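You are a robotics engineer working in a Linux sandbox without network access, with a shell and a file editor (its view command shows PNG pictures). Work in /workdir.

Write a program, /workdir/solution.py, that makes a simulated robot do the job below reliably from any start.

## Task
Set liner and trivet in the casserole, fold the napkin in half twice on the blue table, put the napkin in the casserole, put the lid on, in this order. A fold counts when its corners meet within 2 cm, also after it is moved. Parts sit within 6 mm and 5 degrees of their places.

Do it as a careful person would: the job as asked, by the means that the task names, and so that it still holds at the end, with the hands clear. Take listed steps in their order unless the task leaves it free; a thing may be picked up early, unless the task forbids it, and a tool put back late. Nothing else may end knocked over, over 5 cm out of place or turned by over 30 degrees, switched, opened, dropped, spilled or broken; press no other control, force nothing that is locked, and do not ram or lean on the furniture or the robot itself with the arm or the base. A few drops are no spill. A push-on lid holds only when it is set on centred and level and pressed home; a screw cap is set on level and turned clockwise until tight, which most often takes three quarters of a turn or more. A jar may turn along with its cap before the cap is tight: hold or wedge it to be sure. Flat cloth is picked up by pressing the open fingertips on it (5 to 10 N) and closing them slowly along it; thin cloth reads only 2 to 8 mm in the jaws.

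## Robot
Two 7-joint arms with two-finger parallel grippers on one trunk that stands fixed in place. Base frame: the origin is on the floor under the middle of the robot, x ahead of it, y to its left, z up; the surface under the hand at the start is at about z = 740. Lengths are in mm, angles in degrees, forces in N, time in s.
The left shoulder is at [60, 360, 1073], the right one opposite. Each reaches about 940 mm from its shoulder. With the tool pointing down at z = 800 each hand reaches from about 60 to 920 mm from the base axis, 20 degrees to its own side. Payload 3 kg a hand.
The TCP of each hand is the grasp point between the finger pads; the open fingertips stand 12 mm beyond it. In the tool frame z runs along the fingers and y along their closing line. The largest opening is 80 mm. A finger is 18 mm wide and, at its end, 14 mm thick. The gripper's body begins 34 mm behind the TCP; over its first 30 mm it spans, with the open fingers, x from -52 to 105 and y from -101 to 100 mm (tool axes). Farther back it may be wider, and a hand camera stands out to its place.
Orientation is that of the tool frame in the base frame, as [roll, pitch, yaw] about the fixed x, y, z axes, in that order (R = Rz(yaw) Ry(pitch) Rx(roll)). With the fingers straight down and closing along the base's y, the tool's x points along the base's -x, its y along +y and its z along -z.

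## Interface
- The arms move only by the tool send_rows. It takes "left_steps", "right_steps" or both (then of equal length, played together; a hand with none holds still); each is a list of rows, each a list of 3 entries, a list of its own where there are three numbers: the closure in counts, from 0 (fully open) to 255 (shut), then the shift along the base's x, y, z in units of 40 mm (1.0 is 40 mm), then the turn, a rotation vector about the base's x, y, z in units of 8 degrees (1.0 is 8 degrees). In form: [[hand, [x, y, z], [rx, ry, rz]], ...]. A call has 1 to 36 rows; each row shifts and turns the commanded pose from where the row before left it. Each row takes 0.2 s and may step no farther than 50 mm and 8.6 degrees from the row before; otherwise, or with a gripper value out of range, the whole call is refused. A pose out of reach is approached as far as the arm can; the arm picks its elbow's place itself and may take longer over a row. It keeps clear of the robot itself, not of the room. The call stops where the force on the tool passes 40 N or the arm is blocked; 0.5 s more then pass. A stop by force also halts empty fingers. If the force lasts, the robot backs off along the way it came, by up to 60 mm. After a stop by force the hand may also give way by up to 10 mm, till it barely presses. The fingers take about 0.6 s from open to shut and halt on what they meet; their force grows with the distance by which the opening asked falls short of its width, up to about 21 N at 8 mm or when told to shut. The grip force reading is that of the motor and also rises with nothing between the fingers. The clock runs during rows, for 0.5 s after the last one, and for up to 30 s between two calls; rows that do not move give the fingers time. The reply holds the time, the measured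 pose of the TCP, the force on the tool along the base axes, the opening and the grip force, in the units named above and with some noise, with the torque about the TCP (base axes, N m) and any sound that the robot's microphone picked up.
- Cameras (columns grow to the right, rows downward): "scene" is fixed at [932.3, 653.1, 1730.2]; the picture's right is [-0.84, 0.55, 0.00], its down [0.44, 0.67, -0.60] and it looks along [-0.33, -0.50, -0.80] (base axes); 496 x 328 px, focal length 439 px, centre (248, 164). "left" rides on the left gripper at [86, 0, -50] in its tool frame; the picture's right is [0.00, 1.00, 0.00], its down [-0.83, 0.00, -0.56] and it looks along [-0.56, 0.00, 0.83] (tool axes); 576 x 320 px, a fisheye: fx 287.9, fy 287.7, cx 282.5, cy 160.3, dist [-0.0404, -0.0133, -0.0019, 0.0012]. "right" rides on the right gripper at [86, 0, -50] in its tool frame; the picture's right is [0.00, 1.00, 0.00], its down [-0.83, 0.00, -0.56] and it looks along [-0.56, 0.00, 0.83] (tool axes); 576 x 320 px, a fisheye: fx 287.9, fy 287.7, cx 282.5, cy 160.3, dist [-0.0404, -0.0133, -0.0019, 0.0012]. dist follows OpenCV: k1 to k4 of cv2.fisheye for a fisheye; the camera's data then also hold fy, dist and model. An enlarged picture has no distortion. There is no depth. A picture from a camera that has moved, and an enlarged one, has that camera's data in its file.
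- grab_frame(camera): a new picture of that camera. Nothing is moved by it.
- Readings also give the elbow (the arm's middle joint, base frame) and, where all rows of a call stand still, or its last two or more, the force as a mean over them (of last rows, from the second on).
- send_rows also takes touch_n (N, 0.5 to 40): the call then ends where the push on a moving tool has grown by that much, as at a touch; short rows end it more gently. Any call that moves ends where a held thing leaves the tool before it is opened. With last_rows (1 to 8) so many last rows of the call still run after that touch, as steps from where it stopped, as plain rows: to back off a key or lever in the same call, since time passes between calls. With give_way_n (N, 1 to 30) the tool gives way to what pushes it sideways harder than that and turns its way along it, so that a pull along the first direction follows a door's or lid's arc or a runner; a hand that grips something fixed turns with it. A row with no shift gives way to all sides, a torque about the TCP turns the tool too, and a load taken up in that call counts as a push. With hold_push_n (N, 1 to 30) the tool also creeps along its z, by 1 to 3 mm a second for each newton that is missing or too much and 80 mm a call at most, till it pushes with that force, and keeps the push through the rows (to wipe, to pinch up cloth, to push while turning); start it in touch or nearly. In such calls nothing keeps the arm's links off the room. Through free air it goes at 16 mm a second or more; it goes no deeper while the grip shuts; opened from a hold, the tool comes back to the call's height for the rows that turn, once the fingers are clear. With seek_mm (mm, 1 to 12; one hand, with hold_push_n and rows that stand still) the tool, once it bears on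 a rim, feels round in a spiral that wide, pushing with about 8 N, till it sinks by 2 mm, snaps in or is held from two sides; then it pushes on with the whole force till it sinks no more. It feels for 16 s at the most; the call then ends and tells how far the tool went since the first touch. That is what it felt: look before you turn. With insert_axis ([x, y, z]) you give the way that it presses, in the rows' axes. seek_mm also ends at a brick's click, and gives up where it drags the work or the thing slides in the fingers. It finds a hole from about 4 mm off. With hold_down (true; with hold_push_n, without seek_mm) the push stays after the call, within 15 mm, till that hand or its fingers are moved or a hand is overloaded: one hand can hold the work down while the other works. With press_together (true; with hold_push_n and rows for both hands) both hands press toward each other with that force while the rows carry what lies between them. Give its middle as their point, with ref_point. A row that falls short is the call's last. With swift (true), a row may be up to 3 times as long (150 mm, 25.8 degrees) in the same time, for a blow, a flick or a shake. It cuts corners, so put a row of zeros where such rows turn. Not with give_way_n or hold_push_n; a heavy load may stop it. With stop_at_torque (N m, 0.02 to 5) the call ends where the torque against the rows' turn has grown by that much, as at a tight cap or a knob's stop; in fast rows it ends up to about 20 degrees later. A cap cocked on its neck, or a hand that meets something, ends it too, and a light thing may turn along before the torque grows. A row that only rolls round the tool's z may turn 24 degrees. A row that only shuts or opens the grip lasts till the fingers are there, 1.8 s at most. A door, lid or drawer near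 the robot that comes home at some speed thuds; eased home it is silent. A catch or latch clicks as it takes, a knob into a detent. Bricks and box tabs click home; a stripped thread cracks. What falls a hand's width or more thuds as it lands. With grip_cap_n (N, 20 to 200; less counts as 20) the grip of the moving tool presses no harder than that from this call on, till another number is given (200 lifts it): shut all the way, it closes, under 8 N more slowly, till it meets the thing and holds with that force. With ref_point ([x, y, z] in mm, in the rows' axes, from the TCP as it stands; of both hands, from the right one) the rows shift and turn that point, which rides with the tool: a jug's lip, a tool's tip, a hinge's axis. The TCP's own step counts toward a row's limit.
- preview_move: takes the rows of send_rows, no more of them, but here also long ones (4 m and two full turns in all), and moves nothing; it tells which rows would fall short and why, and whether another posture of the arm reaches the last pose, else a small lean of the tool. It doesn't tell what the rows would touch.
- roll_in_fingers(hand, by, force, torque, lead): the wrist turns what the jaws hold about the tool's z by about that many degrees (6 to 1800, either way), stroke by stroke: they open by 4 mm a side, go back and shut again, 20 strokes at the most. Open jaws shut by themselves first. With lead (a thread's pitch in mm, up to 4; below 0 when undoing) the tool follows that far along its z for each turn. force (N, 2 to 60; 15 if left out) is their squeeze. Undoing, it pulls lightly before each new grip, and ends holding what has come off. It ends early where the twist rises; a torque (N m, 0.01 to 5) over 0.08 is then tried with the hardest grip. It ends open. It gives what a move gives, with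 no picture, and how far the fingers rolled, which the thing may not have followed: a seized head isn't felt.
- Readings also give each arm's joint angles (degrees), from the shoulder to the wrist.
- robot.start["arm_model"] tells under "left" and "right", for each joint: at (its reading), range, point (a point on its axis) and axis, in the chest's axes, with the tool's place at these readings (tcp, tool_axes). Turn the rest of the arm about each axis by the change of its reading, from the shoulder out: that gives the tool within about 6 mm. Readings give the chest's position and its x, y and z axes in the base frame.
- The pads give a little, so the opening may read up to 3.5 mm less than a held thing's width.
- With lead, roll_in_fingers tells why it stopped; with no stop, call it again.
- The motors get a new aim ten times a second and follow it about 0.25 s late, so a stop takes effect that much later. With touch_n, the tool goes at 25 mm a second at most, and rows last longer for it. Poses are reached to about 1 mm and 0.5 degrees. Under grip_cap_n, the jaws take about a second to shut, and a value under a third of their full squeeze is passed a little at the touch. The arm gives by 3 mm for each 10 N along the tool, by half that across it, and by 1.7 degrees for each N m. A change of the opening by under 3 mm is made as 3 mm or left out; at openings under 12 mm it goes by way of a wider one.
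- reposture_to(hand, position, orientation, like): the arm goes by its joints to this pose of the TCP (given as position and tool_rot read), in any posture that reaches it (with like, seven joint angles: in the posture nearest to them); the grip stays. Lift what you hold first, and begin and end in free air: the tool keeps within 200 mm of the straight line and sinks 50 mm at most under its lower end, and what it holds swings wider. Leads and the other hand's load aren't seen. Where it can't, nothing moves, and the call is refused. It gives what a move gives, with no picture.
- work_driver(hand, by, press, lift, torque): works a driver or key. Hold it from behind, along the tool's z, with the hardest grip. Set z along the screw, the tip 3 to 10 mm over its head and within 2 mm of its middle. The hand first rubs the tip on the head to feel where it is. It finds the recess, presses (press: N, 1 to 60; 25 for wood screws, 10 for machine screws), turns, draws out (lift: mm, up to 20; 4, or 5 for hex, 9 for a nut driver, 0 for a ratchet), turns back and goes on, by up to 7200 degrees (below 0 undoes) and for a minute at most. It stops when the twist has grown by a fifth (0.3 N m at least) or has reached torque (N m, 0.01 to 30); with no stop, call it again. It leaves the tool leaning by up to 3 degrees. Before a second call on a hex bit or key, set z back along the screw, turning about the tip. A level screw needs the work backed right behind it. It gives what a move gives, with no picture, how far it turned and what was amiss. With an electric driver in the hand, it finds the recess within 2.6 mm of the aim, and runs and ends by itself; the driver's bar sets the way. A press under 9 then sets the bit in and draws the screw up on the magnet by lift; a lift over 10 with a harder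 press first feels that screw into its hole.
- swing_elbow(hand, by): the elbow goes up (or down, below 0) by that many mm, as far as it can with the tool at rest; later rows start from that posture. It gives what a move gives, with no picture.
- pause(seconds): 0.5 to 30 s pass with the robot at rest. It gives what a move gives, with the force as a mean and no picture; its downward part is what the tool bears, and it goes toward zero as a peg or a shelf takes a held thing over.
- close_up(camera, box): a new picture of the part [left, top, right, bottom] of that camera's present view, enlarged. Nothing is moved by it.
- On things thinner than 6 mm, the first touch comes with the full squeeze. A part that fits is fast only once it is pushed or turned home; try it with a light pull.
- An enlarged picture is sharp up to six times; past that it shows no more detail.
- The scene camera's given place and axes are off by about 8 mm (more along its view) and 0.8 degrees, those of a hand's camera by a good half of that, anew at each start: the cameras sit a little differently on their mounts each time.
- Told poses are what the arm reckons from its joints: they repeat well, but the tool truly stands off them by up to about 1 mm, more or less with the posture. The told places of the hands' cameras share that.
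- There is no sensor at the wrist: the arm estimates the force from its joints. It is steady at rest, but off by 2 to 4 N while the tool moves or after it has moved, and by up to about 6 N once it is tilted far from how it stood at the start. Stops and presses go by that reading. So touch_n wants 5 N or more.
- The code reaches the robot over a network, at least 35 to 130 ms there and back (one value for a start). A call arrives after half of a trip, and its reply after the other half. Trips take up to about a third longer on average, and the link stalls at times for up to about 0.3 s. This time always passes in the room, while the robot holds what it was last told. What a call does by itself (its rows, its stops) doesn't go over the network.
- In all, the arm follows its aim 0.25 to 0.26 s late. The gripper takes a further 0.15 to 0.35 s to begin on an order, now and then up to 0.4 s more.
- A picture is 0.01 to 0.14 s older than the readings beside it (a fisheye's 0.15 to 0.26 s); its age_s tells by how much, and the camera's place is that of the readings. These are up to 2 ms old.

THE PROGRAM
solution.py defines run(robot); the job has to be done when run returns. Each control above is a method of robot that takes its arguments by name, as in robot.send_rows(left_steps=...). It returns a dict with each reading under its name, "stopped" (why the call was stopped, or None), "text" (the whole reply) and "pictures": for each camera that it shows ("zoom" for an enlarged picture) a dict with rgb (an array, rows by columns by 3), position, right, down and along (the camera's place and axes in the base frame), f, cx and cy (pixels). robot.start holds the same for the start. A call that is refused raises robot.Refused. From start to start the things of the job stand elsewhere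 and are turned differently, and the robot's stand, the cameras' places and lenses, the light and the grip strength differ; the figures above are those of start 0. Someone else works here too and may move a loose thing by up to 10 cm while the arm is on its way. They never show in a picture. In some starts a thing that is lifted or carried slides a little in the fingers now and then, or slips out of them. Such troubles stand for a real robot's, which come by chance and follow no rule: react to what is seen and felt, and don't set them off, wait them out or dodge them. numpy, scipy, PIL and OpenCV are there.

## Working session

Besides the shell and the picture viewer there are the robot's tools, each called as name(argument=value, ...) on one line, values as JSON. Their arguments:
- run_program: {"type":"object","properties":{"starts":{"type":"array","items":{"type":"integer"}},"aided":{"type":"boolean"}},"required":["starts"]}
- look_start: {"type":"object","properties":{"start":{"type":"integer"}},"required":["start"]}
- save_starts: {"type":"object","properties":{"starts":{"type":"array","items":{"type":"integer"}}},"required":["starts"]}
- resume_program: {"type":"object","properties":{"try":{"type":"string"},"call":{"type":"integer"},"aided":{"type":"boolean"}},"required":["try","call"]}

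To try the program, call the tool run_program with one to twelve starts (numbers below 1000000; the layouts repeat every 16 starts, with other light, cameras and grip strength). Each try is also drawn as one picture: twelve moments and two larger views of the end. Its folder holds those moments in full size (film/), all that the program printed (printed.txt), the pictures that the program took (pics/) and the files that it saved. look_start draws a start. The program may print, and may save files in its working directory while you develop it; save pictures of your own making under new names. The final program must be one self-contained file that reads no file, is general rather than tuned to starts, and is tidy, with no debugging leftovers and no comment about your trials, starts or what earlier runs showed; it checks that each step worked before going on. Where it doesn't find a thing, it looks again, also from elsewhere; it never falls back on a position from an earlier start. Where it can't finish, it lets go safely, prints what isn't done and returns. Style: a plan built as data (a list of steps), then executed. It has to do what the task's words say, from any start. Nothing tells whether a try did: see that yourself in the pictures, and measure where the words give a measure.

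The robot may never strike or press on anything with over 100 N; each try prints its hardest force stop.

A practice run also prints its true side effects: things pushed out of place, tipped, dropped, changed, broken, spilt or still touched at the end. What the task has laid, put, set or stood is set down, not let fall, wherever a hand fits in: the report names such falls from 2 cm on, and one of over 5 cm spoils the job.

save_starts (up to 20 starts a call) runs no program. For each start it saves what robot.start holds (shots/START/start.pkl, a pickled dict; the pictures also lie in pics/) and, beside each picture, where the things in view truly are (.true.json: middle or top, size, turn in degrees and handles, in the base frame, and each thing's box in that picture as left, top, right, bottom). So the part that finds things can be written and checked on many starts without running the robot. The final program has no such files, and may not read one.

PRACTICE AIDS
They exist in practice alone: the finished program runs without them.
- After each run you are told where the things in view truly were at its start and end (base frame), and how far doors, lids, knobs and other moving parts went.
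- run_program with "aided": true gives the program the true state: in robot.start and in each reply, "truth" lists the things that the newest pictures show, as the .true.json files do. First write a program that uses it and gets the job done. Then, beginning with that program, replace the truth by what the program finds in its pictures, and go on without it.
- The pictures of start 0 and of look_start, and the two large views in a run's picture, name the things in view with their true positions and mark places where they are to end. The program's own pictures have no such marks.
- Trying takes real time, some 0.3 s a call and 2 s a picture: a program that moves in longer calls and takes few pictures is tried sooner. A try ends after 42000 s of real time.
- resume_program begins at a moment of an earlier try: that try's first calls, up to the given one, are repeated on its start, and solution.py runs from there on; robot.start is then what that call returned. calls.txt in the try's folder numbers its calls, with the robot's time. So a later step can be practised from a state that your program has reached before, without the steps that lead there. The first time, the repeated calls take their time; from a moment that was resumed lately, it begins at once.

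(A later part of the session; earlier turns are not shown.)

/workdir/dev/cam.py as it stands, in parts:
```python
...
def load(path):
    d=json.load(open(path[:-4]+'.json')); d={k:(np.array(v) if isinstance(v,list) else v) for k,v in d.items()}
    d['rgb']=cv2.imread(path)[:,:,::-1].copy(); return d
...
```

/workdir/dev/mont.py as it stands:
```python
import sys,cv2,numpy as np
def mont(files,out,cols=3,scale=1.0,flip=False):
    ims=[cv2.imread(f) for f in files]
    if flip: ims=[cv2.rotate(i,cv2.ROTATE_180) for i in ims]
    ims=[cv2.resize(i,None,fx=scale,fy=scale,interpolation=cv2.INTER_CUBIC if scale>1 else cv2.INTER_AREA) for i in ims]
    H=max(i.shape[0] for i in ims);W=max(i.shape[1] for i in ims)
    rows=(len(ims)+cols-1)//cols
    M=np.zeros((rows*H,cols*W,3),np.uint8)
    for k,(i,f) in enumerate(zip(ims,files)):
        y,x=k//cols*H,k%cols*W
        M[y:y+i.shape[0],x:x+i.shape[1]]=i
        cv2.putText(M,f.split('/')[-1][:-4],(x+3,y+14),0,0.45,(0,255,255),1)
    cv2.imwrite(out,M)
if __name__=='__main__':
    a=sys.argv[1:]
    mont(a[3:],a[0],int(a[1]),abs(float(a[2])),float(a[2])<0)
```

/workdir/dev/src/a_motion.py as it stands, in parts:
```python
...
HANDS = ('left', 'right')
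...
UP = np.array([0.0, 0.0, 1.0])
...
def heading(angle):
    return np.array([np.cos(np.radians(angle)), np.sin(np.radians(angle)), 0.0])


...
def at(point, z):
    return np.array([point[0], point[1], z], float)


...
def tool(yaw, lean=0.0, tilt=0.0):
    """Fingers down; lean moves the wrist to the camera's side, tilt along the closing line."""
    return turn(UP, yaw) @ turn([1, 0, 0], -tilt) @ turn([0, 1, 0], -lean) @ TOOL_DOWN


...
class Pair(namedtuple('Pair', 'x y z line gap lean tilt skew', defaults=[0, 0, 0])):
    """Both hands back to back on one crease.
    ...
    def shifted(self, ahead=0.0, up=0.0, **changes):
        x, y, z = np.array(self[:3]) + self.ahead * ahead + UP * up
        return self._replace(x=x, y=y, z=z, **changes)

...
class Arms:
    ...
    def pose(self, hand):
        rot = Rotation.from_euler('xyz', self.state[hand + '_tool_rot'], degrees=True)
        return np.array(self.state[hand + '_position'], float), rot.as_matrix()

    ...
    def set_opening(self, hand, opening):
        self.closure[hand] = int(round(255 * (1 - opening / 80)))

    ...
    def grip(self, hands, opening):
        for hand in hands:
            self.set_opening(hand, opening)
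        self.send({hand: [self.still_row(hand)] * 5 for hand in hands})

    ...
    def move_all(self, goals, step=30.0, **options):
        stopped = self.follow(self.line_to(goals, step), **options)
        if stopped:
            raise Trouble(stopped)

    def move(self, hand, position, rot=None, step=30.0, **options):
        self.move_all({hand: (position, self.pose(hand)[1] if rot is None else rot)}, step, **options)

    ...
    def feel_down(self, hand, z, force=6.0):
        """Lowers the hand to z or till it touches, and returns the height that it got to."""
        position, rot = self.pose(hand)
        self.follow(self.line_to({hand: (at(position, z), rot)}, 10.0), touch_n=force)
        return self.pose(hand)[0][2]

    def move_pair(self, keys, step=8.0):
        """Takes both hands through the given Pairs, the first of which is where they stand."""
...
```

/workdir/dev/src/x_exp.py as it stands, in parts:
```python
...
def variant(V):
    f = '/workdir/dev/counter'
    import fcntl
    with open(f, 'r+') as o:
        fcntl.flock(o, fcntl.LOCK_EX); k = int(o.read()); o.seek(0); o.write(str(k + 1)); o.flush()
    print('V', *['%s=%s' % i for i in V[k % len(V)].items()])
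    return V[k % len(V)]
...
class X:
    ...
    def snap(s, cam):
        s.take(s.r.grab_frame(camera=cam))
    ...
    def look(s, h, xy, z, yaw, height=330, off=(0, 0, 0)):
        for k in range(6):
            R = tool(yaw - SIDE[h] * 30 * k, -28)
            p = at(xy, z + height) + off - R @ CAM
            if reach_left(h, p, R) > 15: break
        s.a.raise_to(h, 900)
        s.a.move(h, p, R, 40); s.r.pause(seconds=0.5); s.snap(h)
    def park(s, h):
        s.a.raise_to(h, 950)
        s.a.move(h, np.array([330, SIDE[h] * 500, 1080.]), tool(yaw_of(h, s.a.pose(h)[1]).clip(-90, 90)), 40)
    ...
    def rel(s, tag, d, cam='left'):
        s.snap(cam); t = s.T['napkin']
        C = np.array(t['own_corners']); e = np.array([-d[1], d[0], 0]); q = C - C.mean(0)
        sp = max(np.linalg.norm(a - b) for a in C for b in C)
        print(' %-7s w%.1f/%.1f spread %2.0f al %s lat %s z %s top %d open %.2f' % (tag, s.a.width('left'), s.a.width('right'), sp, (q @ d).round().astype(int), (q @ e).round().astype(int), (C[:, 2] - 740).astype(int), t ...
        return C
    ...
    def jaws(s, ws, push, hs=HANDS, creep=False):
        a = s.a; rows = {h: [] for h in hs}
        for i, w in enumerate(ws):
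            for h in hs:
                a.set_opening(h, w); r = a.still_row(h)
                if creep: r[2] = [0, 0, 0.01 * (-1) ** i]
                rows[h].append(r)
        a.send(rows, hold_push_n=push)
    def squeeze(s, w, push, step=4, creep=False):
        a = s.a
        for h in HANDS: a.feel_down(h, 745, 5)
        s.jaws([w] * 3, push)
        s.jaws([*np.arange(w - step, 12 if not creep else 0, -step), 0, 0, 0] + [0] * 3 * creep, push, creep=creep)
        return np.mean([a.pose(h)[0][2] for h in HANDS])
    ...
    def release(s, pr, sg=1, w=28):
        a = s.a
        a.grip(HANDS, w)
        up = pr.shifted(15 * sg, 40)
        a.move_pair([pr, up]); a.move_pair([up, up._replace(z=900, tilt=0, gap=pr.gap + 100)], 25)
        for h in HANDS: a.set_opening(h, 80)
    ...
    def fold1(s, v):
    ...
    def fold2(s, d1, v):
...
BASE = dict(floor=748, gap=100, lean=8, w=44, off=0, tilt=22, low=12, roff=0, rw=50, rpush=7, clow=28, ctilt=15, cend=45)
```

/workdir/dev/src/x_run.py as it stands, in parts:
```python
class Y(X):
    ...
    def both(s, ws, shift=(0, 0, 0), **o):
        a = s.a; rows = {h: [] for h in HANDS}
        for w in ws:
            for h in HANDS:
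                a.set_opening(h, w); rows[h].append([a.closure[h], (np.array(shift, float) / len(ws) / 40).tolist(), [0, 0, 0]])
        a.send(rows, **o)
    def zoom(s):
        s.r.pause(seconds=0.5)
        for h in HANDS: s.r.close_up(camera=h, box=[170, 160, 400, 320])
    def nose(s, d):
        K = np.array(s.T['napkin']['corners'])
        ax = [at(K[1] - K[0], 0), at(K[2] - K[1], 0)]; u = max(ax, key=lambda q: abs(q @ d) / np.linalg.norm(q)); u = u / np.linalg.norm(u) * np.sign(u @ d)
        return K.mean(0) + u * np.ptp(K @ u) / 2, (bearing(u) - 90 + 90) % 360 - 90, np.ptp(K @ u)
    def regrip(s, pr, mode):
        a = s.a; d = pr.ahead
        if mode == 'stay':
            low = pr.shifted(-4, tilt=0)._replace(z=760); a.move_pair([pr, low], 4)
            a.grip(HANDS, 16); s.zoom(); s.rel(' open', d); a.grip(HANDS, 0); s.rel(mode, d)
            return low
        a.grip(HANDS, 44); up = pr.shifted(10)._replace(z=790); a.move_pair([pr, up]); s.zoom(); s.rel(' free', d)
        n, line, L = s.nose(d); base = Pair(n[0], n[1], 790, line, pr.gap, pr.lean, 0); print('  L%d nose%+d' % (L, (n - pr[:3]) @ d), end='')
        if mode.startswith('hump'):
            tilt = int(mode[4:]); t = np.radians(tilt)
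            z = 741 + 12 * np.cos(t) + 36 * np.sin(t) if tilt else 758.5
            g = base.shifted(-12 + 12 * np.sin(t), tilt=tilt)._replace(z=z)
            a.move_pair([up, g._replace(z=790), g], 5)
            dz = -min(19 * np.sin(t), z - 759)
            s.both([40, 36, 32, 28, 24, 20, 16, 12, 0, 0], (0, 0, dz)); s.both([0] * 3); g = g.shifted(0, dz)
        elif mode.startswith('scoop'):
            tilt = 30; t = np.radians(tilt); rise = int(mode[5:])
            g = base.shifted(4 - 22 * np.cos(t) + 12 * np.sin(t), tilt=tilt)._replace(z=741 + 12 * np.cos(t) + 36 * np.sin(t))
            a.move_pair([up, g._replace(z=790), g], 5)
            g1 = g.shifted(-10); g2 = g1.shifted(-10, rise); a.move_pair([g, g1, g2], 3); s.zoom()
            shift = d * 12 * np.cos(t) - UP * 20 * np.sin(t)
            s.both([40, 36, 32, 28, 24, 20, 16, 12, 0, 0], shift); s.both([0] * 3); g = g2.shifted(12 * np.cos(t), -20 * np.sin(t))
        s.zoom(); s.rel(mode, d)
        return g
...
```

View /workdir/dev/m.png

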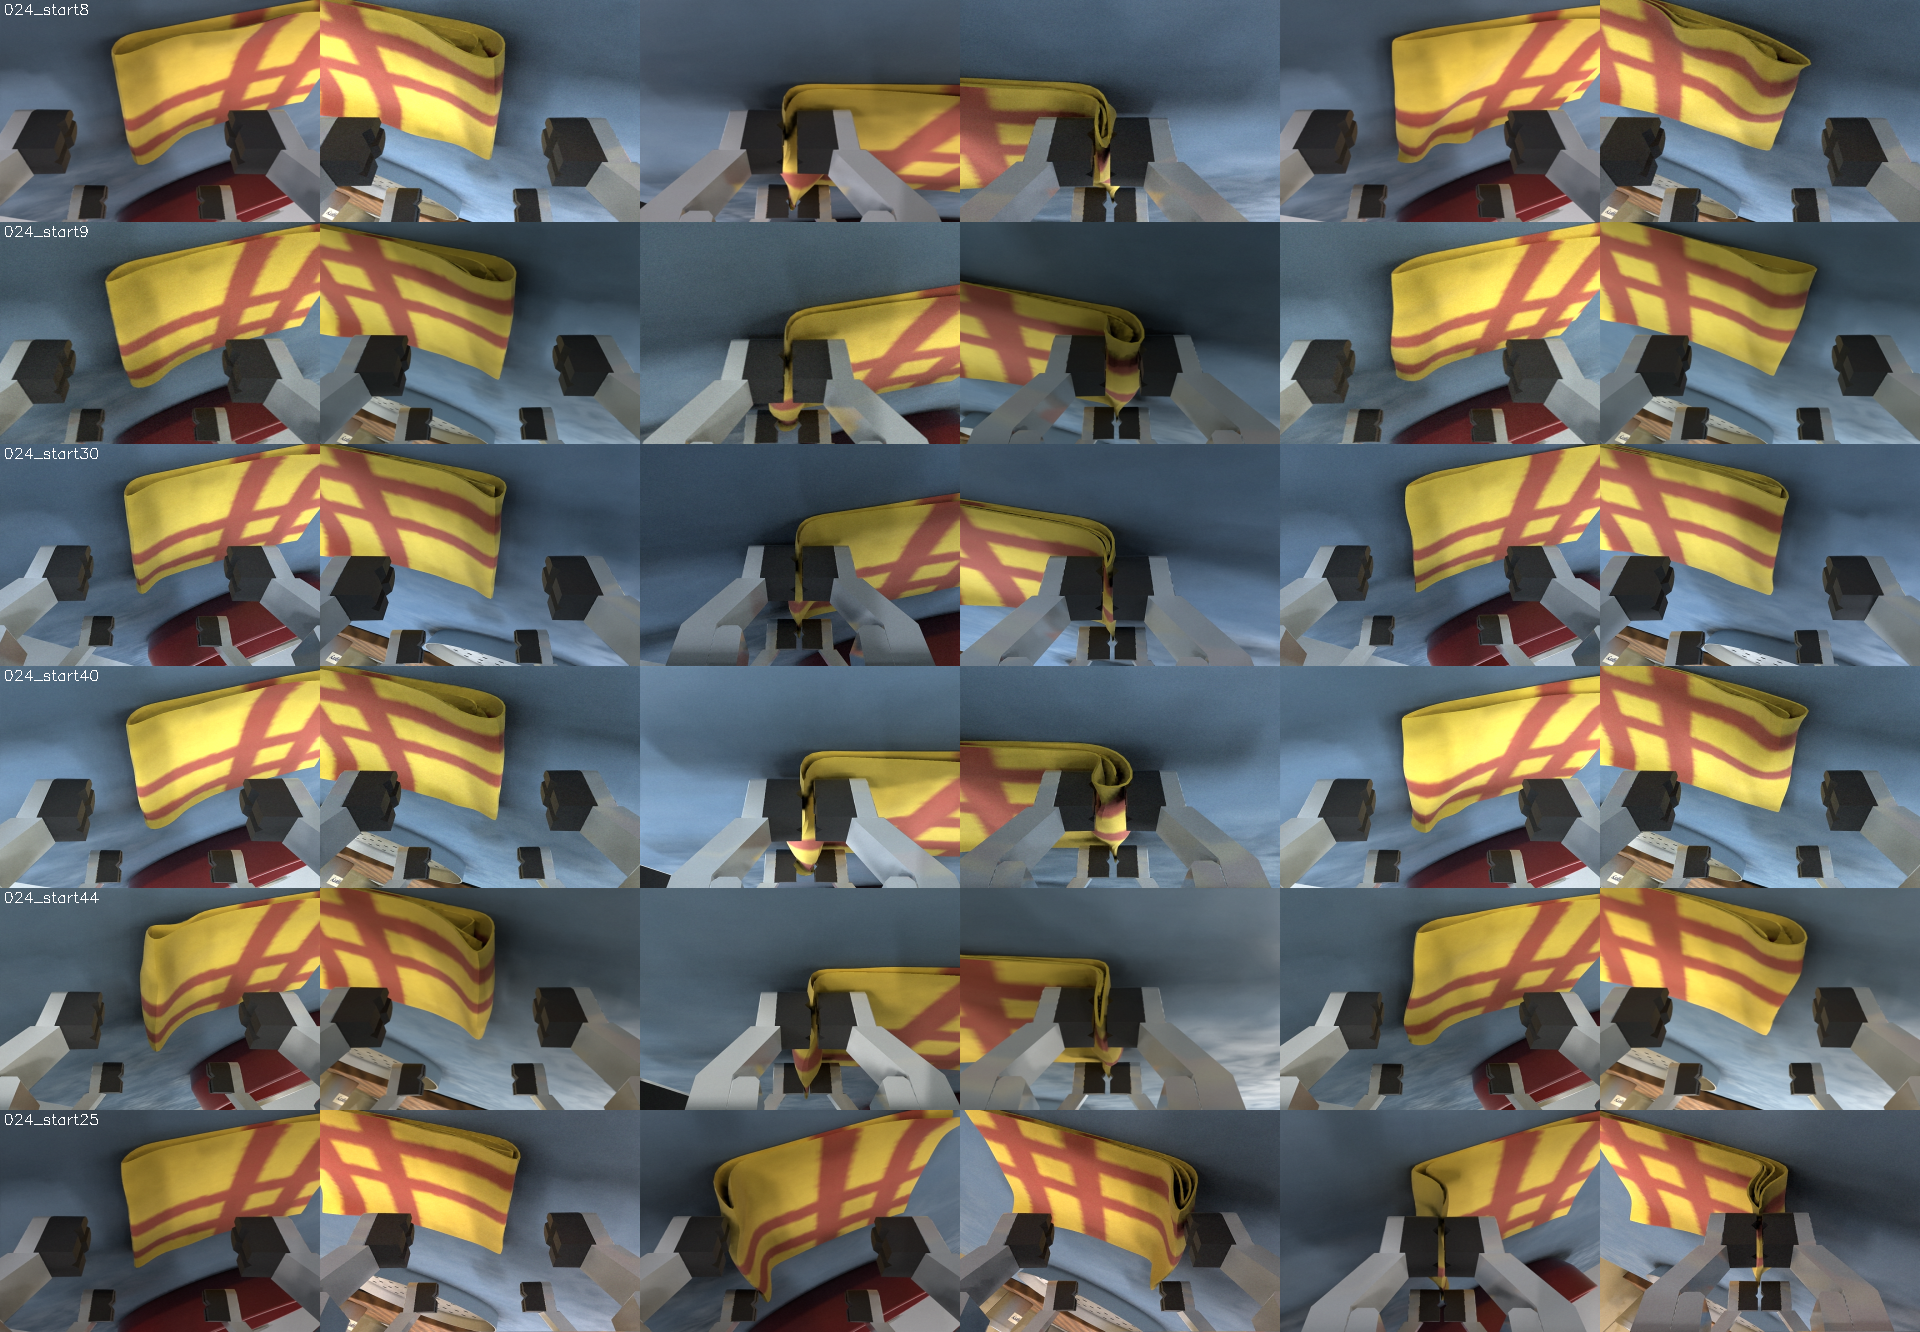

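```bash
cd /workdir/dev/src; python3 - <<'E'
s=open('x_exp.py').read()
s=s.replace("""        for h in HANDS: a.feel_down(h, 745, 5)
        s.jaws([w] * 3, push)""","""        a.move_all({h: (at(a.pose(h)[0], 759), a.pose(h)[1]) for h in HANDS}, 4)
        s.jaws([w] * 8, push)""")
open('x_exp.py','w').write(s)
r=open('x_run.py').read()
i=r.index('    def regrip'); head=r[:i]
tail='''    def scoop(s, pr, v):
        a = s.a; d = pr.ahead
        a.grip(HANDS, 44); up = pr.shifted(10)._replace(z=795); a.move_pair([pr, up]); s.zoom(); s.rel('free', d)
        n, line, L = s.nose(d); t = np.radians(v['st']); d = heading(line + 90)
        c = d * np.cos(t) - UP * np.sin(t); z = -d * np.sin(t) - UP * np.cos(t)
        def hands(ahead, rise, w):
            p = at(n, 742 + 14 * np.sin(t) + rise) + d * ahead - c * w / 2 - 12 * z
            return Pair(*p, line, pr.gap, pr.lean, v['st'])
        W = 60
        for h in HANDS: a.set_opening(h, W)
        g = hands(6, 0, W); a.move_pair([up, g._replace(z=795), g], 5)
        b, h = v['b'], v['h']
        g2 = hands(-5 - b, h, W); a.move_pair([g, hands(-5, 0, W), g2], 3); s.zoom()
        g3 = hands(-5 - b - 8, h, 4)
        s.both([54, 48, 42, 36, 30, 24, 18, 12, 0, 0], np.subtract(g3[:3], g2[:3])); s.both([0] * 3)
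        s.zoom(); s.rel('scoop', d)
        return g3
    def lay(s, pr, hang, k, floor, line, clow, ctilt):
        a = s.a
        p1 = pr.shifted(-70, tilt=0)._replace(z=floor + 12 + hang + 65)
        mid = Pair(k[0], k[1], floor + 12 + clow, line, pr.gap, pr.lean, 0)
        fin = mid.shifted(48, tilt=ctilt)
        top = mid.shifted(-68)._replace(z=p1.z)
        a.move_pair([pr, pr.shifted(-10, 20), p1._replace(z=885), p1], 10)
        a.move_pair([p1, top], 15)
        low = top._replace(z=floor + 12 + hang + 4)
        a.move_pair([top, low, fin.shifted(-25, 10), fin], 7); s.rel('laid', mid.ahead)
        s.release(fin)
        return mid
def run(robot):
    x = Y(robot); a = x.a
    v = dict(BASE, off1=0, off=0, w1=38, w=38, push=8, **variant([dict(k=k, tilt1=(0, 22)[k // 6], st=(8, 16)[k % 2], b=(6, 10, 14)[k % 3], h=(6, 12, 18)[k % 3]) for k in range(12)]))
    x.snap('scene')
    try:
        a.move('right', np.array([450, -300, 1000.]), tool(90), 40)
        x.fold1(v)
        end, spot = x.fold2(v)
        pr = x.scoop(end, v)
        k = x.c('casserole'); d = x.lay(pr, 120, k, 757, 72, 24, 15).ahead
        x.park('left'); x.look('right', k, 800, 90); x.rel('in', d, 'right'); print('  centre off', round((x.c('napkin') - k) @ d))
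    except Trouble as e:
        import traceback; print(traceback.format_exc().split('\\n')[1:7:3], 'TROUBLE', str(e)[:80])
'''
open('x_run.py','w').write(head+tail)
E
cat a_motion.py x_exp.py x_run.py > /workdir/solution.py; echo 0 > ../counter; python3 -m py_compile /workdir/solution.py
```

```text
(no output)
```

run_program(starts=[8,9,12,14,24,25,28,30,40,41,44,46], aided=true)

```text
start 8: the program ran to its end; ended at 137 s after 72 calls; force stops 0; side effects: none; picture: runs/025_start8/film.png
truly, at the start (base frame, mm): casserole middle [494.0, -245.0, 768.0], turned -91.0 degrees; steel liner middle [493.0, -565.0, 767.0], turned -121.0 degrees; steel trivet middle [643.0, 386.0, 750.0], turned 94.0 degrees; napkin middle [482.0, 34.0, 741.0], its own corners [[349.0, 157.0, 741.0], [363.0, -101.0, 742.0], [615.0, -90.0, 743.0], [607.0, 168.0, 742.0]], 100% lying open; blue table top [700.0, -100.0, 740.0], turned -90.0 degrees; casserole top [494.0, -245.0, 756.0], turned -91.0 degrees; casserole lid middle [822.0, 41.0, 763.0], turned 1.0 degrees
truly, at the end (base frame, mm): casserole middle [494.0, -245.0, 768.0], turned -91.0 degrees; steel liner middle [493.0, -565.0, 767.0], turned -121.0 degrees; steel trivet middle [643.0, 386.0, 750.0], turned 94.0 degrees; napkin middle [486.0, -248.0, 751.0], its own corners [[525.0, -330.0, 752.0], [519.0, -322.0, 749.0], [513.0, -325.0, 749.0], [525.0, -331.0, 753.0]], 27% lying open; blue table top [700.0, -100.0, 740.0], turned -90.0 degrees; casserole top [494.0, -245.0, 756.0], turned -91.0 degrees; casserole lid middle [822.0, 41.0, 763.0], turned 1.0 degrees
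V k=11 tilt1=22 st=16 b=14 h=18
 pinched 1.9 1.9 [ 12.  15. -12. -15.] ERR1 al [-7. -4.] lat [0. 0.] top 12.0
 gathered [18. 18. 15. 16.] (4.8, 2.9)
 fold2  w4.8/2.7 S11 al[ 5  3 -3 -5] lat[ 3 -2 -1  0] top26
 free   w43.7/43.7 S11 al[ 5  3 -3 -5] lat[ 3 -3 -1  0] top21
 scoop  w2.2/4.1 S12 al[ 6  3 -4 -5] lat[ 3 -2 -1  0] top37
 laid   w2.0/3.9 S13 al[ 7  3 -6 -5] lat[ 0 -4  1  3] top55
 in     w80.1/80.1 S14 al[ 8  3 -5 -6] lat[ 0 -4  1  2] top30
  centre off 7

start 9: the program ran to its end; ended at 138 s after 72 calls; force stops 0; side effects: none; picture: runs/025_start9/film.png
truly, at the start (base frame, mm): casserole middle [550.0, -176.0, 768.0], turned 177.0 degrees; steel liner middle [523.0, -487.0, 767.0], turned -179.0 degrees; steel trivet middle [671.0, 473.0, 750.0], turned 165.0 degrees; napkin middle [570.0, 138.0, 741.0], its own corners [[434.0, 258.0, 741.0], [455.0, 0.0, 743.0], [706.0, 17.0, 743.0], [692.0, 275.0, 742.0]], 100% lying open; blue table top [750.0, 0.0, 740.0], turned -90.0 degrees; casserole top [550.0, -176.0, 756.0], turned 177.0 degrees; casserole lid middle [912.0, -101.0, 763.0], turned 67.0 degrees
truly, at the end (base frame, mm): casserole middle [550.0, -176.0, 768.0], turned 177.0 degrees; steel liner middle [523.0, -487.0, 767.0], turned -179.0 degrees; steel trivet middle [671.0, 473.0, 750.0], turned 165.0 degrees; napkin middle [548.0, -177.0, 751.0], its own corners [[588.0, -256.0, 749.0], [586.0, -253.0, 749.0], [580.0, -256.0, 749.0], [588.0, -256.0, 752.0]], 27% lying open; blue table top [750.0, 0.0, 740.0], turned -90.0 degrees; casserole top [550.0, -176.0, 756.0], turned 177.0 degrees; casserole lid middle [912.0, -101.0, 763.0], turned 67.0 degrees
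V k=1 tilt1=0 st=16 b=10 h=12
 pinched 1.9 1.9 [ 14.  15. -11. -14.] ERR1 al [-7. -4.] lat [1. 0.] top 13.0
 gathered [19. 19. 16. 16.] (4.6, 4.3)
 fold2  w2.4/2.7 S10 al[ 6  0 -3 -3] lat[ 3 -4 -1  2] top25
 free   w44.0/44.3 S 9 al[ 6  0 -3 -2] lat[ 3 -4 -1  2] top19
 scoop  w2.2/3.5 S10 al[ 6  0 -3 -3] lat[ 3 -4 -1  2] top25
 laid   w2.2/3.5 S10 al[ 5  0 -2 -3] lat[ 2 -2  0  0] top48
 in     w79.7/79.9 S 9 al[ 5  0 -3 -3] lat[ 2 -2  0  0] top23
  centre off 2

start 12: the program ran to its end; ended at 141 s after 72 calls; force stops 1, the hardest at 48 N; side effects: none; picture: runs/025_start12/film.png
truly, at the start (base frame, mm): casserole middle [582.0, -53.0, 768.0], turned -93.0 degrees; steel liner middle [595.0, -346.0, 767.0], turned -103.0 degrees; steel trivet middle [665.0, 528.0, 750.0], turned 135.0 degrees; napkin middle [494.0, 243.0, 741.0], its own corners [[365.0, 370.0, 741.0], [371.0, 112.0, 742.0], [623.0, 115.0, 743.0], [623.0, 373.0, 742.0]], 100% lying open; blue table top [700.0, 100.0, 740.0], turned -90.0 degrees; casserole top [582.0, -53.0, 756.0], turned -93.0 degrees; casserole lid middle [894.0, 166.0, 763.0], turned 124.0 degrees
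truly, at the end (base frame, mm): casserole middle [582.0, -53.0, 768.0], turned -93.0 degrees; steel liner middle [595.0, -346.0, 767.0], turned -103.0 degrees; steel trivet middle [665.0, 528.0, 750.0], turned 135.0 degrees; napkin middle [579.0, -53.0, 751.0], its own corners [[623.0, -129.0, 750.0], [621.0, -126.0, 749.0], [614.0, -130.0, 749.0], [624.0, -130.0, 751.0]], 26% lying open; blue table top [700.0, 100.0, 740.0], turned -90.0 degrees; casserole top [582.0, -53.0, 756.0], turned -93.0 degrees; casserole lid middle [894.0, 166.0, 763.0], turned 124.0 degrees
V k=2 tilt1=0 st=8 b=14 h=18
   STOP 12.8  (left hand): the force on the tool passed i
 pinched 1.7 1.7 [ 14.  14. -12. -13.] ERR1 al [-7. -4.] lat [1. 0.] top 13.0
 gathered [19. 19. 16. 16.] (2.2, 2.8)
 fold2  w2.2/2.8 S10 al[ 6  1 -4 -3] lat[ 2 -5  0  3] top25
 free   w43.7/44.2 S11 al[ 7  1 -4 -3] lat[ 2 -4 -1  2] top20
 scoop  w2.2/3.4 S12 al[ 7  2 -4 -5] lat[ 2 -4 -1  2] top31
 laid   w2.2/3.4 S12 al[ 7  1 -2 -5] lat[ 3 -2  0  0] top51
 in     w80.1/80.1 S10 al[ 6  0 -2 -4] lat[ 3 -3 -1  0] top24
  centre off 3

start 14: the program ran to its end; ended at 181 s after 92 calls; force stops 1, the hardest at 51 N; side effects: none; picture: runs/025_start14/film.png
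truly, at the start (base frame, mm): casserole middle [563.0, -42.0, 768.0], turned -86.0 degrees; steel liner middle [593.0, -367.0, 767.0], turned 60.0 degrees; steel trivet middle [511.0, 587.0, 750.0], turned 79.0 degrees; napkin middle [545.0, 233.0, 741.0], its own corners [[408.0, 352.0, 741.0], [431.0, 94.0, 742.0], [682.0, 113.0, 743.0], [666.0, 371.0, 742.0]], 100% lying open; blue table top [750.0, 100.0, 740.0], turned -90.0 degrees; casserole top [563.0, -42.0, 756.0], turned -86.0 degrees; casserole lid middle [882.0, 107.0, 763.0], turned -92.0 degrees
truly, at the end (base frame, mm): casserole middle [563.0, -42.0, 768.0], turned -86.0 degrees; steel liner middle [593.0, -367.0, 767.0], turned 60.0 degrees; steel trivet middle [511.0, 587.0, 750.0], turned 79.0 degrees; napkin middle [613.0, -33.0, 770.0], its own corners [[746.0, -58.0, 741.0], [565.0, 81.0, 758.0], [603.0, -108.0, 749.0], [605.0, -133.0, 752.0]], 46% lying open; blue table top [750.0, 100.0, 740.0], turned -90.0 degrees; casserole top [563.0, -42.0, 756.0], turned -86.0 degrees; casserole lid middle [882.0, 107.0, 763.0], turned -92.0 degrees
V k=8 tilt1=22 st=8 b=14 h=18
   STOP 13.2  (left hand): the force on the tool passed i
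 pinched 1.9 1.9 [ 15.  14. -11. -12.] ERR1 al [-3. -7.] lat [-3. -3.] top 14.0
 gathered [20. 10.  6. 14.] (5.3, 1.9)
 gathered [16. 16.  6. 15.] (2.2, 1.9)
 gathered [14. 16. 13. 16.] (2.4, 3.2)
 fold2  w2.4/2.0 S89 al[ -3  33 -37   6] lat[ 29 -36 -35  42] top30
 free   w44.4/43.7 S88 al[ -2  34 -37   4] lat[ 30 -36 -35  42] top29
 scoop  w0.0/1.5 S86 al[  6  24 -44  14] lat[ 29 -44 -24  39] top29
 laid   w0.0/1.4 S230 al[   9  103 -113    0] lat[  59 -109  -33   82] top63
 in     w80.1/80.1 S229 al[   9  103 -112   -1] lat[  59 -109  -33   82] top63
  centre off -45

start 24: the program ran to its end; ended at 162 s after 82 calls; force stops 0; side effects: none; picture: runs/025_start24/film.png
truly, at the start (base frame, mm): casserole middle [494.0, -245.0, 768.0], turned -91.0 degrees; steel liner middle [493.0, -565.0, 767.0], turned -121.0 degrees; steel trivet middle [643.0, 386.0, 750.0], turned 94.0 degrees; napkin middle [482.0, 34.0, 741.0], its own corners [[349.0, 157.0, 741.0], [363.0, -101.0, 742.0], [615.0, -90.0, 743.0], [607.0, 168.0, 742.0]], 100% lying open; blue table top [700.0, -100.0, 740.0], turned -90.0 degrees; casserole top [494.0, -245.0, 756.0], turned -91.0 degrees; casserole lid middle [822.0, 41.0, 763.0], turned 1.0 degrees
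truly, at the end (base frame, mm): casserole middle [494.0, -245.0, 768.0], turned -91.0 degrees; steel liner middle [493.0, -565.0, 767.0], turned -121.0 degrees; steel trivet middle [643.0, 386.0, 750.0], turned 94.0 degrees; napkin middle [504.0, -236.0, 755.0], its own corners [[577.0, -276.0, 750.0], [502.0, -249.0, 748.0], [504.0, -311.0, 749.0], [540.0, -325.0, 749.0]], 28% lying open; blue table top [700.0, -100.0, 740.0], turned -90.0 degrees; casserole top [494.0, -245.0, 756.0], turned -91.0 degrees; casserole lid middle [822.0, 41.0, 763.0], turned 1.0 degrees
V k=0 tilt1=0 st=8 b=6 h=6
 pinched 1.8 1.8 [ 13.  14. -11. -15.] ERR1 al [-8. -4.] lat [-1.  0.] top 12.0
 gathered [20.  9.  5. 16.] (2.2, 2.0)
 gathered [13. 13. 16. 16.] (5.0, 2.0)
 fold2  w4.5/2.0 S76 al[  2  33 -31  -4] lat[ 30 -30 -35  35] top27
 free   w43.5/43.5 S77 al[  3  34 -32  -5] lat[ 30 -30 -36  36] top23
 scoop  w2.0/1.5 S73 al[  9  31 -31  -9] lat[ 34 -30 -27  24] top22
 laid   w2.0/1.5 S83 al[ 19  40 -39 -19] lat[ 28 -29 -29  30] top45
 in     w79.5/80.0 S85 al[ 19  40 -40 -20] lat[ 28 -30 -28  30] top30
  centre off -7

start 25: the program ran to its end; ended at 139 s after 72 calls; force stops 0; side effects: none; picture: runs/025_start25/film.png
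truly, at the start (base frame, mm): casserole middle [550.0, -176.0, 768.0], turned 177.0 degrees; steel liner middle [523.0, -487.0, 767.0], turned -179.0 degrees; steel trivet middle [671.0, 474.0, 750.0], turned 165.0 degrees; napkin middle [570.0, 138.0, 741.0], its own corners [[434.0, 258.0, 741.0], [455.0, 0.0, 743.0], [706.0, 17.0, 743.0], [692.0, 275.0, 742.0]], 100% lying open; blue table top [750.0, 0.0, 740.0], turned -90.0 degrees; casserole top [550.0, -176.0, 756.0], turned 177.0 degrees; casserole lid middle [912.0, -101.0, 763.0], turned 67.0 degrees
truly, at the end (base frame, mm): casserole middle [550.0, -176.0, 768.0], turned 177.0 degrees; steel liner middle [523.0, -487.0, 767.0], turned -179.0 degrees; steel trivet middle [671.0, 474.0, 750.0], turned 165.0 degrees; napkin middle [545.0, -179.0, 750.0], its own corners [[586.0, -258.0, 750.0], [585.0, -254.0, 749.0], [579.0, -257.0, 749.0], [585.0, -258.0, 753.0]], 27% lying open; blue table top [750.0, 0.0, 740.0], turned -90.0 degrees; casserole top [550.0, -176.0, 756.0], turned 177.0 degrees; casserole lid middle [912.0, -101.0, 763.0], turned 67.0 degrees
V k=3 tilt1=0 st=16 b=6 h=6
 pinched 1.8 1.8 [ 13.  14. -12. -14.] ERR1 al [-6. -4.] lat [1. 1.] top 13.0
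 gathered [20. 18. 13. 15.] (2.5, 4.7)
 fold2  w2.3/3.0 S11 al[ 6  1 -4 -4] lat[ 2 -4  0  1] top25
 free   w43.9/44.3 S11 al[ 6  1 -5 -3] lat[ 2 -4  0  2] top17
 scoop  w2.6/3.5 S 9 al[ 4 -1 -3 -1] lat[ 1 -5  1  3] top23
 laid   w2.3/3.4 S 8 al[ 5  0 -2 -2] lat[ 1 -3  1  1] top53
 in     w80.0/80.0 S 7 al[ 4  0 -3 -2] lat[ 2 -3  0  1] top20
  centre off 4

start 28: the program ran to its end; ended at 137 s after 72 calls; force stops 0; side effects: none; picture: runs/025_start28/film.png
truly, at the start (base frame, mm): casserole middle [582.0, -53.0, 768.0], turned -93.0 degrees; steel liner middle [595.0, -346.0, 767.0], turned -103.0 degrees; steel trivet middle [665.0, 528.0, 750.0], turned 135.0 degrees; napkin middle [494.0, 243.0, 741.0], its own corners [[365.0, 370.0, 741.0], [371.0, 111.0, 742.0], [623.0, 115.0, 743.0], [623.0, 373.0, 742.0]], 100% lying open; blue table top [700.0, 100.0, 740.0], turned -90.0 degrees; casserole top [582.0, -53.0, 756.0], turned -93.0 degrees; casserole lid middle [894.0, 166.0, 763.0], turned 124.0 degrees
truly, at the end (base frame, mm): casserole middle [582.0, -53.0, 768.0], turned -93.0 degrees; steel liner middle [595.0, -346.0, 767.0], turned -103.0 degrees; steel trivet middle [665.0, 528.0, 750.0], turned 135.0 degrees; napkin middle [577.0, -54.0, 751.0], its own corners [[618.0, -134.0, 749.0], [610.0, -129.0, 749.0], [606.0, -131.0, 749.0], [618.0, -135.0, 752.0]], 26% lying open; blue table top [700.0, 100.0, 740.0], turned -90.0 degrees; casserole top [582.0, -53.0, 756.0], turned -93.0 degrees; casserole lid middle [894.0, 166.0, 763.0], turned 124.0 degrees
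V k=4 tilt1=0 st=8 b=10 h=12
 pinched 1.8 1.8 [ 13.  16. -11. -14.] ERR1 al [-8. -5.] lat [1. 1.] top 13.0
 gathered [20. 19. 15. 15.] (4.6, 4.0)
 fold2  w4.5/3.8 S10 al[ 6  1 -3 -3] lat[ 2 -4  0  2] top26
 free   w43.5/43.6 S10 al[ 6  1 -4 -3] lat[ 2 -4  0  2] top20
 scoop  w2.5/3.8 S10 al[ 6  1 -4 -3] lat[ 2 -4 -1  2] top27
 laid   w2.5/3.6 S15 al[ 8  4 -5 -6] lat[ 2 -2  0  0] top52
 in     w79.6/80.0 S13 al[ 7  4 -5 -6] lat[ 1 -2  0  1] top28
  centre off 4

start 30: the program ran to its end; ended at 154 s after 82 calls; force stops 0; side effects: none; picture: runs/025_start30/film.png
truly, at the start (base frame, mm): casserole middle [563.0, -42.0, 768.0], turned -86.0 degrees; steel liner middle [593.0, -367.0, 767.0], turned 60.0 degrees; steel trivet middle [511.0, 587.0, 750.0], turned 79.0 degrees; napkin middle [545.0, 233.0, 741.0], its own corners [[408.0, 352.0, 741.0], [431.0, 94.0, 742.0], [682.0, 113.0, 743.0], [666.0, 371.0, 742.0]], 100% lying open; blue table top [750.0, 100.0, 740.0], turned -90.0 degrees; casserole top [563.0, -42.0, 756.0], turned -86.0 degrees; casserole lid middle [882.0, 107.0, 763.0], turned -92.0 degrees
truly, at the end (base frame, mm): casserole middle [563.0, -42.0, 768.0], turned -86.0 degrees; steel liner middle [593.0, -367.0, 767.0], turned 60.0 degrees; steel trivet middle [511.0, 587.0, 750.0], turned 79.0 degrees; napkin middle [569.0, -32.0, 757.0], its own corners [[644.0, -69.0, 761.0], [571.0, -52.0, 749.0], [559.0, -94.0, 749.0], [590.0, -128.0, 750.0]], 29% lying open; blue table top [750.0, 100.0, 740.0], turned -90.0 degrees; casserole top [563.0, -42.0, 756.0], turned -86.0 degrees; casserole lid middle [882.0, 107.0, 763.0], turned -92.0 degrees
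V k=6 tilt1=22 st=8 b=6 h=6
 pinched 1.7 1.7 [ 15.  13. -12. -15.] ERR1 al [-4. -7.] lat [-2. -3.] top 14.0
 gathered [20. 10.  6. 14.] (2.2, 2.0)
 gathered [16. 13.  9. 13.] (5.0, 3.9)
 fold2  w2.2/2.0 S76 al[  1  16 -17   0] lat[ 20 -14 -39  32] top53
 free   w44.5/44.0 S77 al[  1  16 -18   0] lat[ 21 -14 -39  33] top52
 scoop  w2.2/9.2 S81 al[  0  12 -21   9] lat[ 20 -15 -38  33] top54
 laid   w2.0/9.2 S90 al[ 27  29 -46 -10] lat[ 18 -26 -33  40] top56
 in     w79.8/80.1 S89 al[ 28  29 -45 -12] lat[ 18 -26 -32  40] top57
  centre off -3

start 40: the program ran to its end; ended at 139 s after 72 calls; force stops 0; side effects: none; picture: runs/025_start40/film.png
truly, at the start (base frame, mm): casserole middle [494.0, -245.0, 768.0], turned -91.0 degrees; steel liner middle [493.0, -565.0, 767.0], turned -121.0 degrees; steel trivet middle [643.0, 386.0, 750.0], turned 94.0 degrees; napkin middle [482.0, 34.0, 741.0], its own corners [[349.0, 157.0, 741.0], [363.0, -101.0, 742.0], [615.0, -90.0, 743.0], [607.0, 168.0, 742.0]], 100% lying open; blue table top [700.0, -100.0, 740.0], turned -90.0 degrees; casserole top [494.0, -245.0, 756.0], turned -91.0 degrees; casserole lid middle [822.0, 41.0, 763.0], turned 1.0 degrees
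truly, at the end (base frame, mm): casserole middle [494.0, -245.0, 768.0], turned -91.0 degrees; steel liner middle [493.0, -565.0, 767.0], turned -121.0 degrees; steel trivet middle [643.0, 386.0, 750.0], turned 94.0 degrees; napkin middle [516.0, 85.0, 741.0], its own corners [[650.0, 129.0, 741.0], [462.0, -46.0, 741.0], [472.0, -47.0, 741.0], [651.0, 129.0, 743.0]], 51% lying open; blue table top [700.0, -100.0, 740.0], turned -90.0 degrees; casserole top [494.0, -245.0, 756.0], turned -91.0 degrees; casserole lid middle [822.0, 41.0, 763.0], turned 1.0 degrees
V k=9 tilt1=22 st=16 b=6 h=6
 pinched 1.9 1.9 [ 14.  14. -12. -14.] ERR1 al [-4. -5.] lat [-2. -1.] top 12.0
 gathered [19.  9.  8. 16.] (4.9, 1.9)
 gathered [15.  9.  8. 13.] (4.6, 4.1)
 gathered [16. 16.  6. 12.] (4.6, 1.9)
 gathered [17. 14.  6. 15.] (5.1, 3.5)
['  File "solution.py", line 585, in run', '  File "solution.py", line 524, in fold2'] TROUBLE no pinch

start 41: the program ran to its end; ended at 143 s after 72 calls; force stops 0; side effects: none; picture: runs/025_start41/film.png
truly, at the start (base frame, mm): casserole middle [550.0, -176.0, 768.0], turned 177.0 degrees; steel liner middle [523.0, -487.0, 767.0], turned -179.0 degrees; steel trivet middle [671.0, 473.0, 750.0], turned 165.0 degrees; napkin middle [570.0, 138.0, 741.0], its own corners [[434.0, 258.0, 741.0], [455.0, 0.0, 743.0], [706.0, 17.0, 743.0], [692.0, 275.0, 742.0]], 100% lying open; blue table top [750.0, 0.0, 740.0], turned -90.0 degrees; casserole top [550.0, -176.0, 756.0], turned 177.0 degrees; casserole lid middle [912.0, -101.0, 763.0], turned 67.0 degrees
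truly, at the end (base frame, mm): casserole middle [550.0, -176.0, 768.0], turned 177.0 degrees; steel liner middle [523.0, -487.0, 767.0], turned -179.0 degrees; steel trivet middle [671.0, 473.0, 750.0], turned 165.0 degrees; napkin middle [548.0, -177.0, 753.0], its own corners [[592.0, -254.0, 749.0], [590.0, -249.0, 749.0], [555.0, -244.0, 748.0], [591.0, -255.0, 751.0]], 26% lying open; blue table top [750.0, 0.0, 740.0], turned -90.0 degrees; casserole top [550.0, -176.0, 756.0], turned 177.0 degrees; casserole lid middle [912.0, -101.0, 763.0], turned 67.0 degrees
V k=5 tilt1=0 st=16 b=14 h=18
 pinched 1.7 1.7 [ 14.  15. -12. -13.] ERR1 al [-7. -5.] lat [ 0. -1.] top 13.0
 gathered [21. 20. 15. 14.] (4.8, 2.7)
 fold2  w2.2/2.6 S15 al[ 9 -1 -4 -4] lat[ 4 -5 -1  2] top27
 free   w44.4/43.5 S16 al[ 9 -1 -5 -3] lat[ 4 -5 -1  2] top24
 scoop  w1.9/1.9 S20 al[11  0 -4 -7] lat[ 6 -4 -1 -1] top28
 laid   w1.9/1.7 S41 al[ 28  -6 -10 -12] lat[ 2 -4  0  2] top45
 in     w79.7/79.7 S38 al[ 28  -7 -11 -10] lat[ 2 -4  0  1] top30
  centre off 2

start 44: the program ran to its end; ended at 138 s after 72 calls; force stops 0; side effects: none; picture: runs/025_start44/film.png
truly, at the start (base frame, mm): casserole middle [582.0, -53.0, 768.0], turned -93.0 degrees; steel liner middle [595.0, -346.0, 767.0], turned -103.0 degrees; steel trivet middle [665.0, 528.0, 750.0], turned 135.0 degrees; napkin middle [494.0, 243.0, 741.0], its own corners [[365.0, 370.0, 741.0], [371.0, 111.0, 742.0], [623.0, 115.0, 743.0], [623.0, 373.0, 742.0]], 100% lying open; blue table top [700.0, 100.0, 740.0], turned -90.0 degrees; casserole top [582.0, -53.0, 756.0], turned -93.0 degrees; casserole lid middle [894.0, 166.0, 763.0], turned 124.0 degrees
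truly, at the end (base frame, mm): casserole middle [582.0, -53.0, 768.0], turned -93.0 degrees; steel liner middle [595.0, -346.0, 767.0], turned -103.0 degrees; steel trivet middle [665.0, 528.0, 750.0], turned 135.0 degrees; napkin middle [514.0, 252.0, 741.0], its own corners [[648.0, 296.0, 741.0], [458.0, 120.0, 741.0], [470.0, 120.0, 741.0], [649.0, 297.0, 743.0]], 51% lying open; blue table top [700.0, 100.0, 740.0], turned -90.0 degrees; casserole lid middle [894.0, 166.0, 763.0], turned 124.0 degrees
V k=7 tilt1=22 st=16 b=10 h=12
 pinched 1.9 1.9 [ 13.  14. -12. -14.] ERR1 al [-2. -4.] lat [-1. -1.] top 12.0
 gathered [18. 10.  8. 16.] (4.6, 2.1)
 gathered [15.  7.  8. 16.] (4.8, 4.2)
 gathered [18. 10.  5. 13.] (4.6, 2.1)
 gathered [16.  9.  6. 13.] (4.2, 4.9)
['  File "solution.py", line 585, in run', '  File "solution.py", line 524, in fold2'] TROUBLE no pinch

start 46: the program ran to its end; ended at 200 s after 102 calls; force stops 0; side effects: none; picture: runs/025_start46/film.png
truly, at the start (base frame, mm): casserole middle [563.0, -42.0, 768.0], turned -86.0 degrees; steel liner middle [593.0, -367.0, 767.0], turned 60.0 degrees; steel trivet middle [511.0, 587.0, 750.0], turned 79.0 degrees; napkin middle [545.0, 233.0, 741.0], its own corners [[408.0, 352.0, 741.0], [431.0, 94.0, 742.0], [682.0, 113.0, 743.0], [666.0, 371.0, 742.0]], 100% lying open; blue table top [750.0, 100.0, 740.0], turned -90.0 degrees; casserole top [563.0, -42.0, 756.0], turned -86.0 degrees; casserole lid middle [882.0, 107.0, 763.0], turned -92.0 degrees
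truly, at the end (base frame, mm): casserole middle [563.0, -42.0, 768.0], turned -86.0 degrees; steel liner middle [593.0, -367.0, 767.0], turned 60.0 degrees; steel trivet middle [511.0, 587.0, 750.0], turned 79.0 degrees; napkin middle [557.0, -42.0, 751.0], its own corners [[607.0, -118.0, 750.0], [603.0, -116.0, 749.0], [585.0, -116.0, 749.0], [605.0, -118.0, 753.0]], 27% lying open; blue table top [750.0, 100.0, 740.0], turned -90.0 degrees; casserole top [563.0, -42.0, 756.0], turned -86.0 degrees; casserole lid middle [882.0, 107.0, 763.0], turned -92.0 degrees
V k=10 tilt1=22 st=8 b=10 h=12
 pinched 1.8 1.8 [ 15.  14. -12. -13.] ERR1 al [-1. -6.] lat [-3. -2.] top 14.0
 gathered [20.  9.  6. 16.] (4.0, 2.0)
 gathered [14.  8.  8. 15.] (4.5, 4.2)
 gathered [16. 18. 14. 13.] (4.0, 7.0)
 gathered [33. 19. 13. 12.] (4.8, 4.0)
 fold2  w4.5/4.0 S20 al[13 -3 -5 -4] lat[ 7 -5 -2 -1] top28
 free   w43.5/44.0 S19 al[12 -3 -5 -4] lat[ 7 -5 -2 -1] top20
 scoop  w2.2/2.8 S21 al[12 -3 -5 -4] lat[ 8 -6 -2 -1] top27
 laid   w2.2/2.8 S22 al[15 -2 -6 -7] lat[ 4 -2 -1  0] top54
 in     w80.0/80.0 S22 al[15 -3 -7 -5] lat[ 4 -2 -1 -1] top27
  centre off 6
```

```bash
cd /workdir; sed -n 40,56p runs/025_start14/calls.txt | cut -c1-200; for s in 8 9 12 25 28 41 14 24 30 40 44 46; do python3 - <<E
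import json,glob,numpy as np
fs=sorted(glob.glob('runs/025_start$s/pics/*_right.json'))
j=json.load(open(fs[3])); l=json.load(open(fs[3].replace('_right','_left').replace(fs[3].split('/')[-1][:3]+'_l','%03d_l'%(int(fs[3].split('/')[-1][:3])-1))))
print($s, fs[3][-14:], np.round(j['position'],1), np.round(l['position'],1))
E
done; python3 dev/mont.py dev/m.png 4 0.83 $(for s in 8 9 12 25 14 24 30 40; do ls runs/025_start$s/pics/*_right.png | sed -n 4p; done) $(for s in 8 9 12 25 14 24 30 40; do ls runs/025_start$s/pics/*_left.png | sed -n 6p; done)
```

```text
40 81.5 s send_rows
41 83.3 s send_rows
42 83.4 s grab_frame
43 84.6 s send_rows
44 86.5 s send_rows
45 88.7 s send_rows
46 97.7 s send_rows
47 97.8 s grab_frame
48 97.9 s grab_frame
49 100.2 s send_rows
50 101.2 s send_rows
51 103.0 s send_rows
52 103.1 s grab_frame
53 104.1 s send_rows
54 106.0 s send_rows
55 108.2 s send_rows
56 116.8 s send_rows
8 049_right.json [614.1  -8.4 793.9] [416.4 190.3 794.3]
9 049_right.json [672.6  52.8 794.1] [473.9 254.3 793.9]
12 049_right.json [612.5 157.5 793.2] [413.9 357.5 793.9]
25 049_right.json [670.4  52.7 793. ] [475.2 255.3 794.2]
28 049_right.json [611.2 159.  792.9] [412.3 358.6 793.8]
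41 049_right.json [671.1  54.8 793.2] [473.2 254.4 793.8]
14 049_right.json [646.3 164.8 793.8] [445.8 362.1 793.4]
24 049_right.json [611.7  -6.1 793.8] [411.7 192.  794. ]
30 049_right.json [644.6 162.1 794. ] [445.2 360.6 794.1]
40 049_right.json [616.4  -8.  794.5] [416.6 190.7 794.4]
44 049_right.json [614.7 156.3 793.8] [416.9 355.3 794.4]
46 049_right.json [644.5 161.3 793.8] [446.4 360.5 793.3]
```

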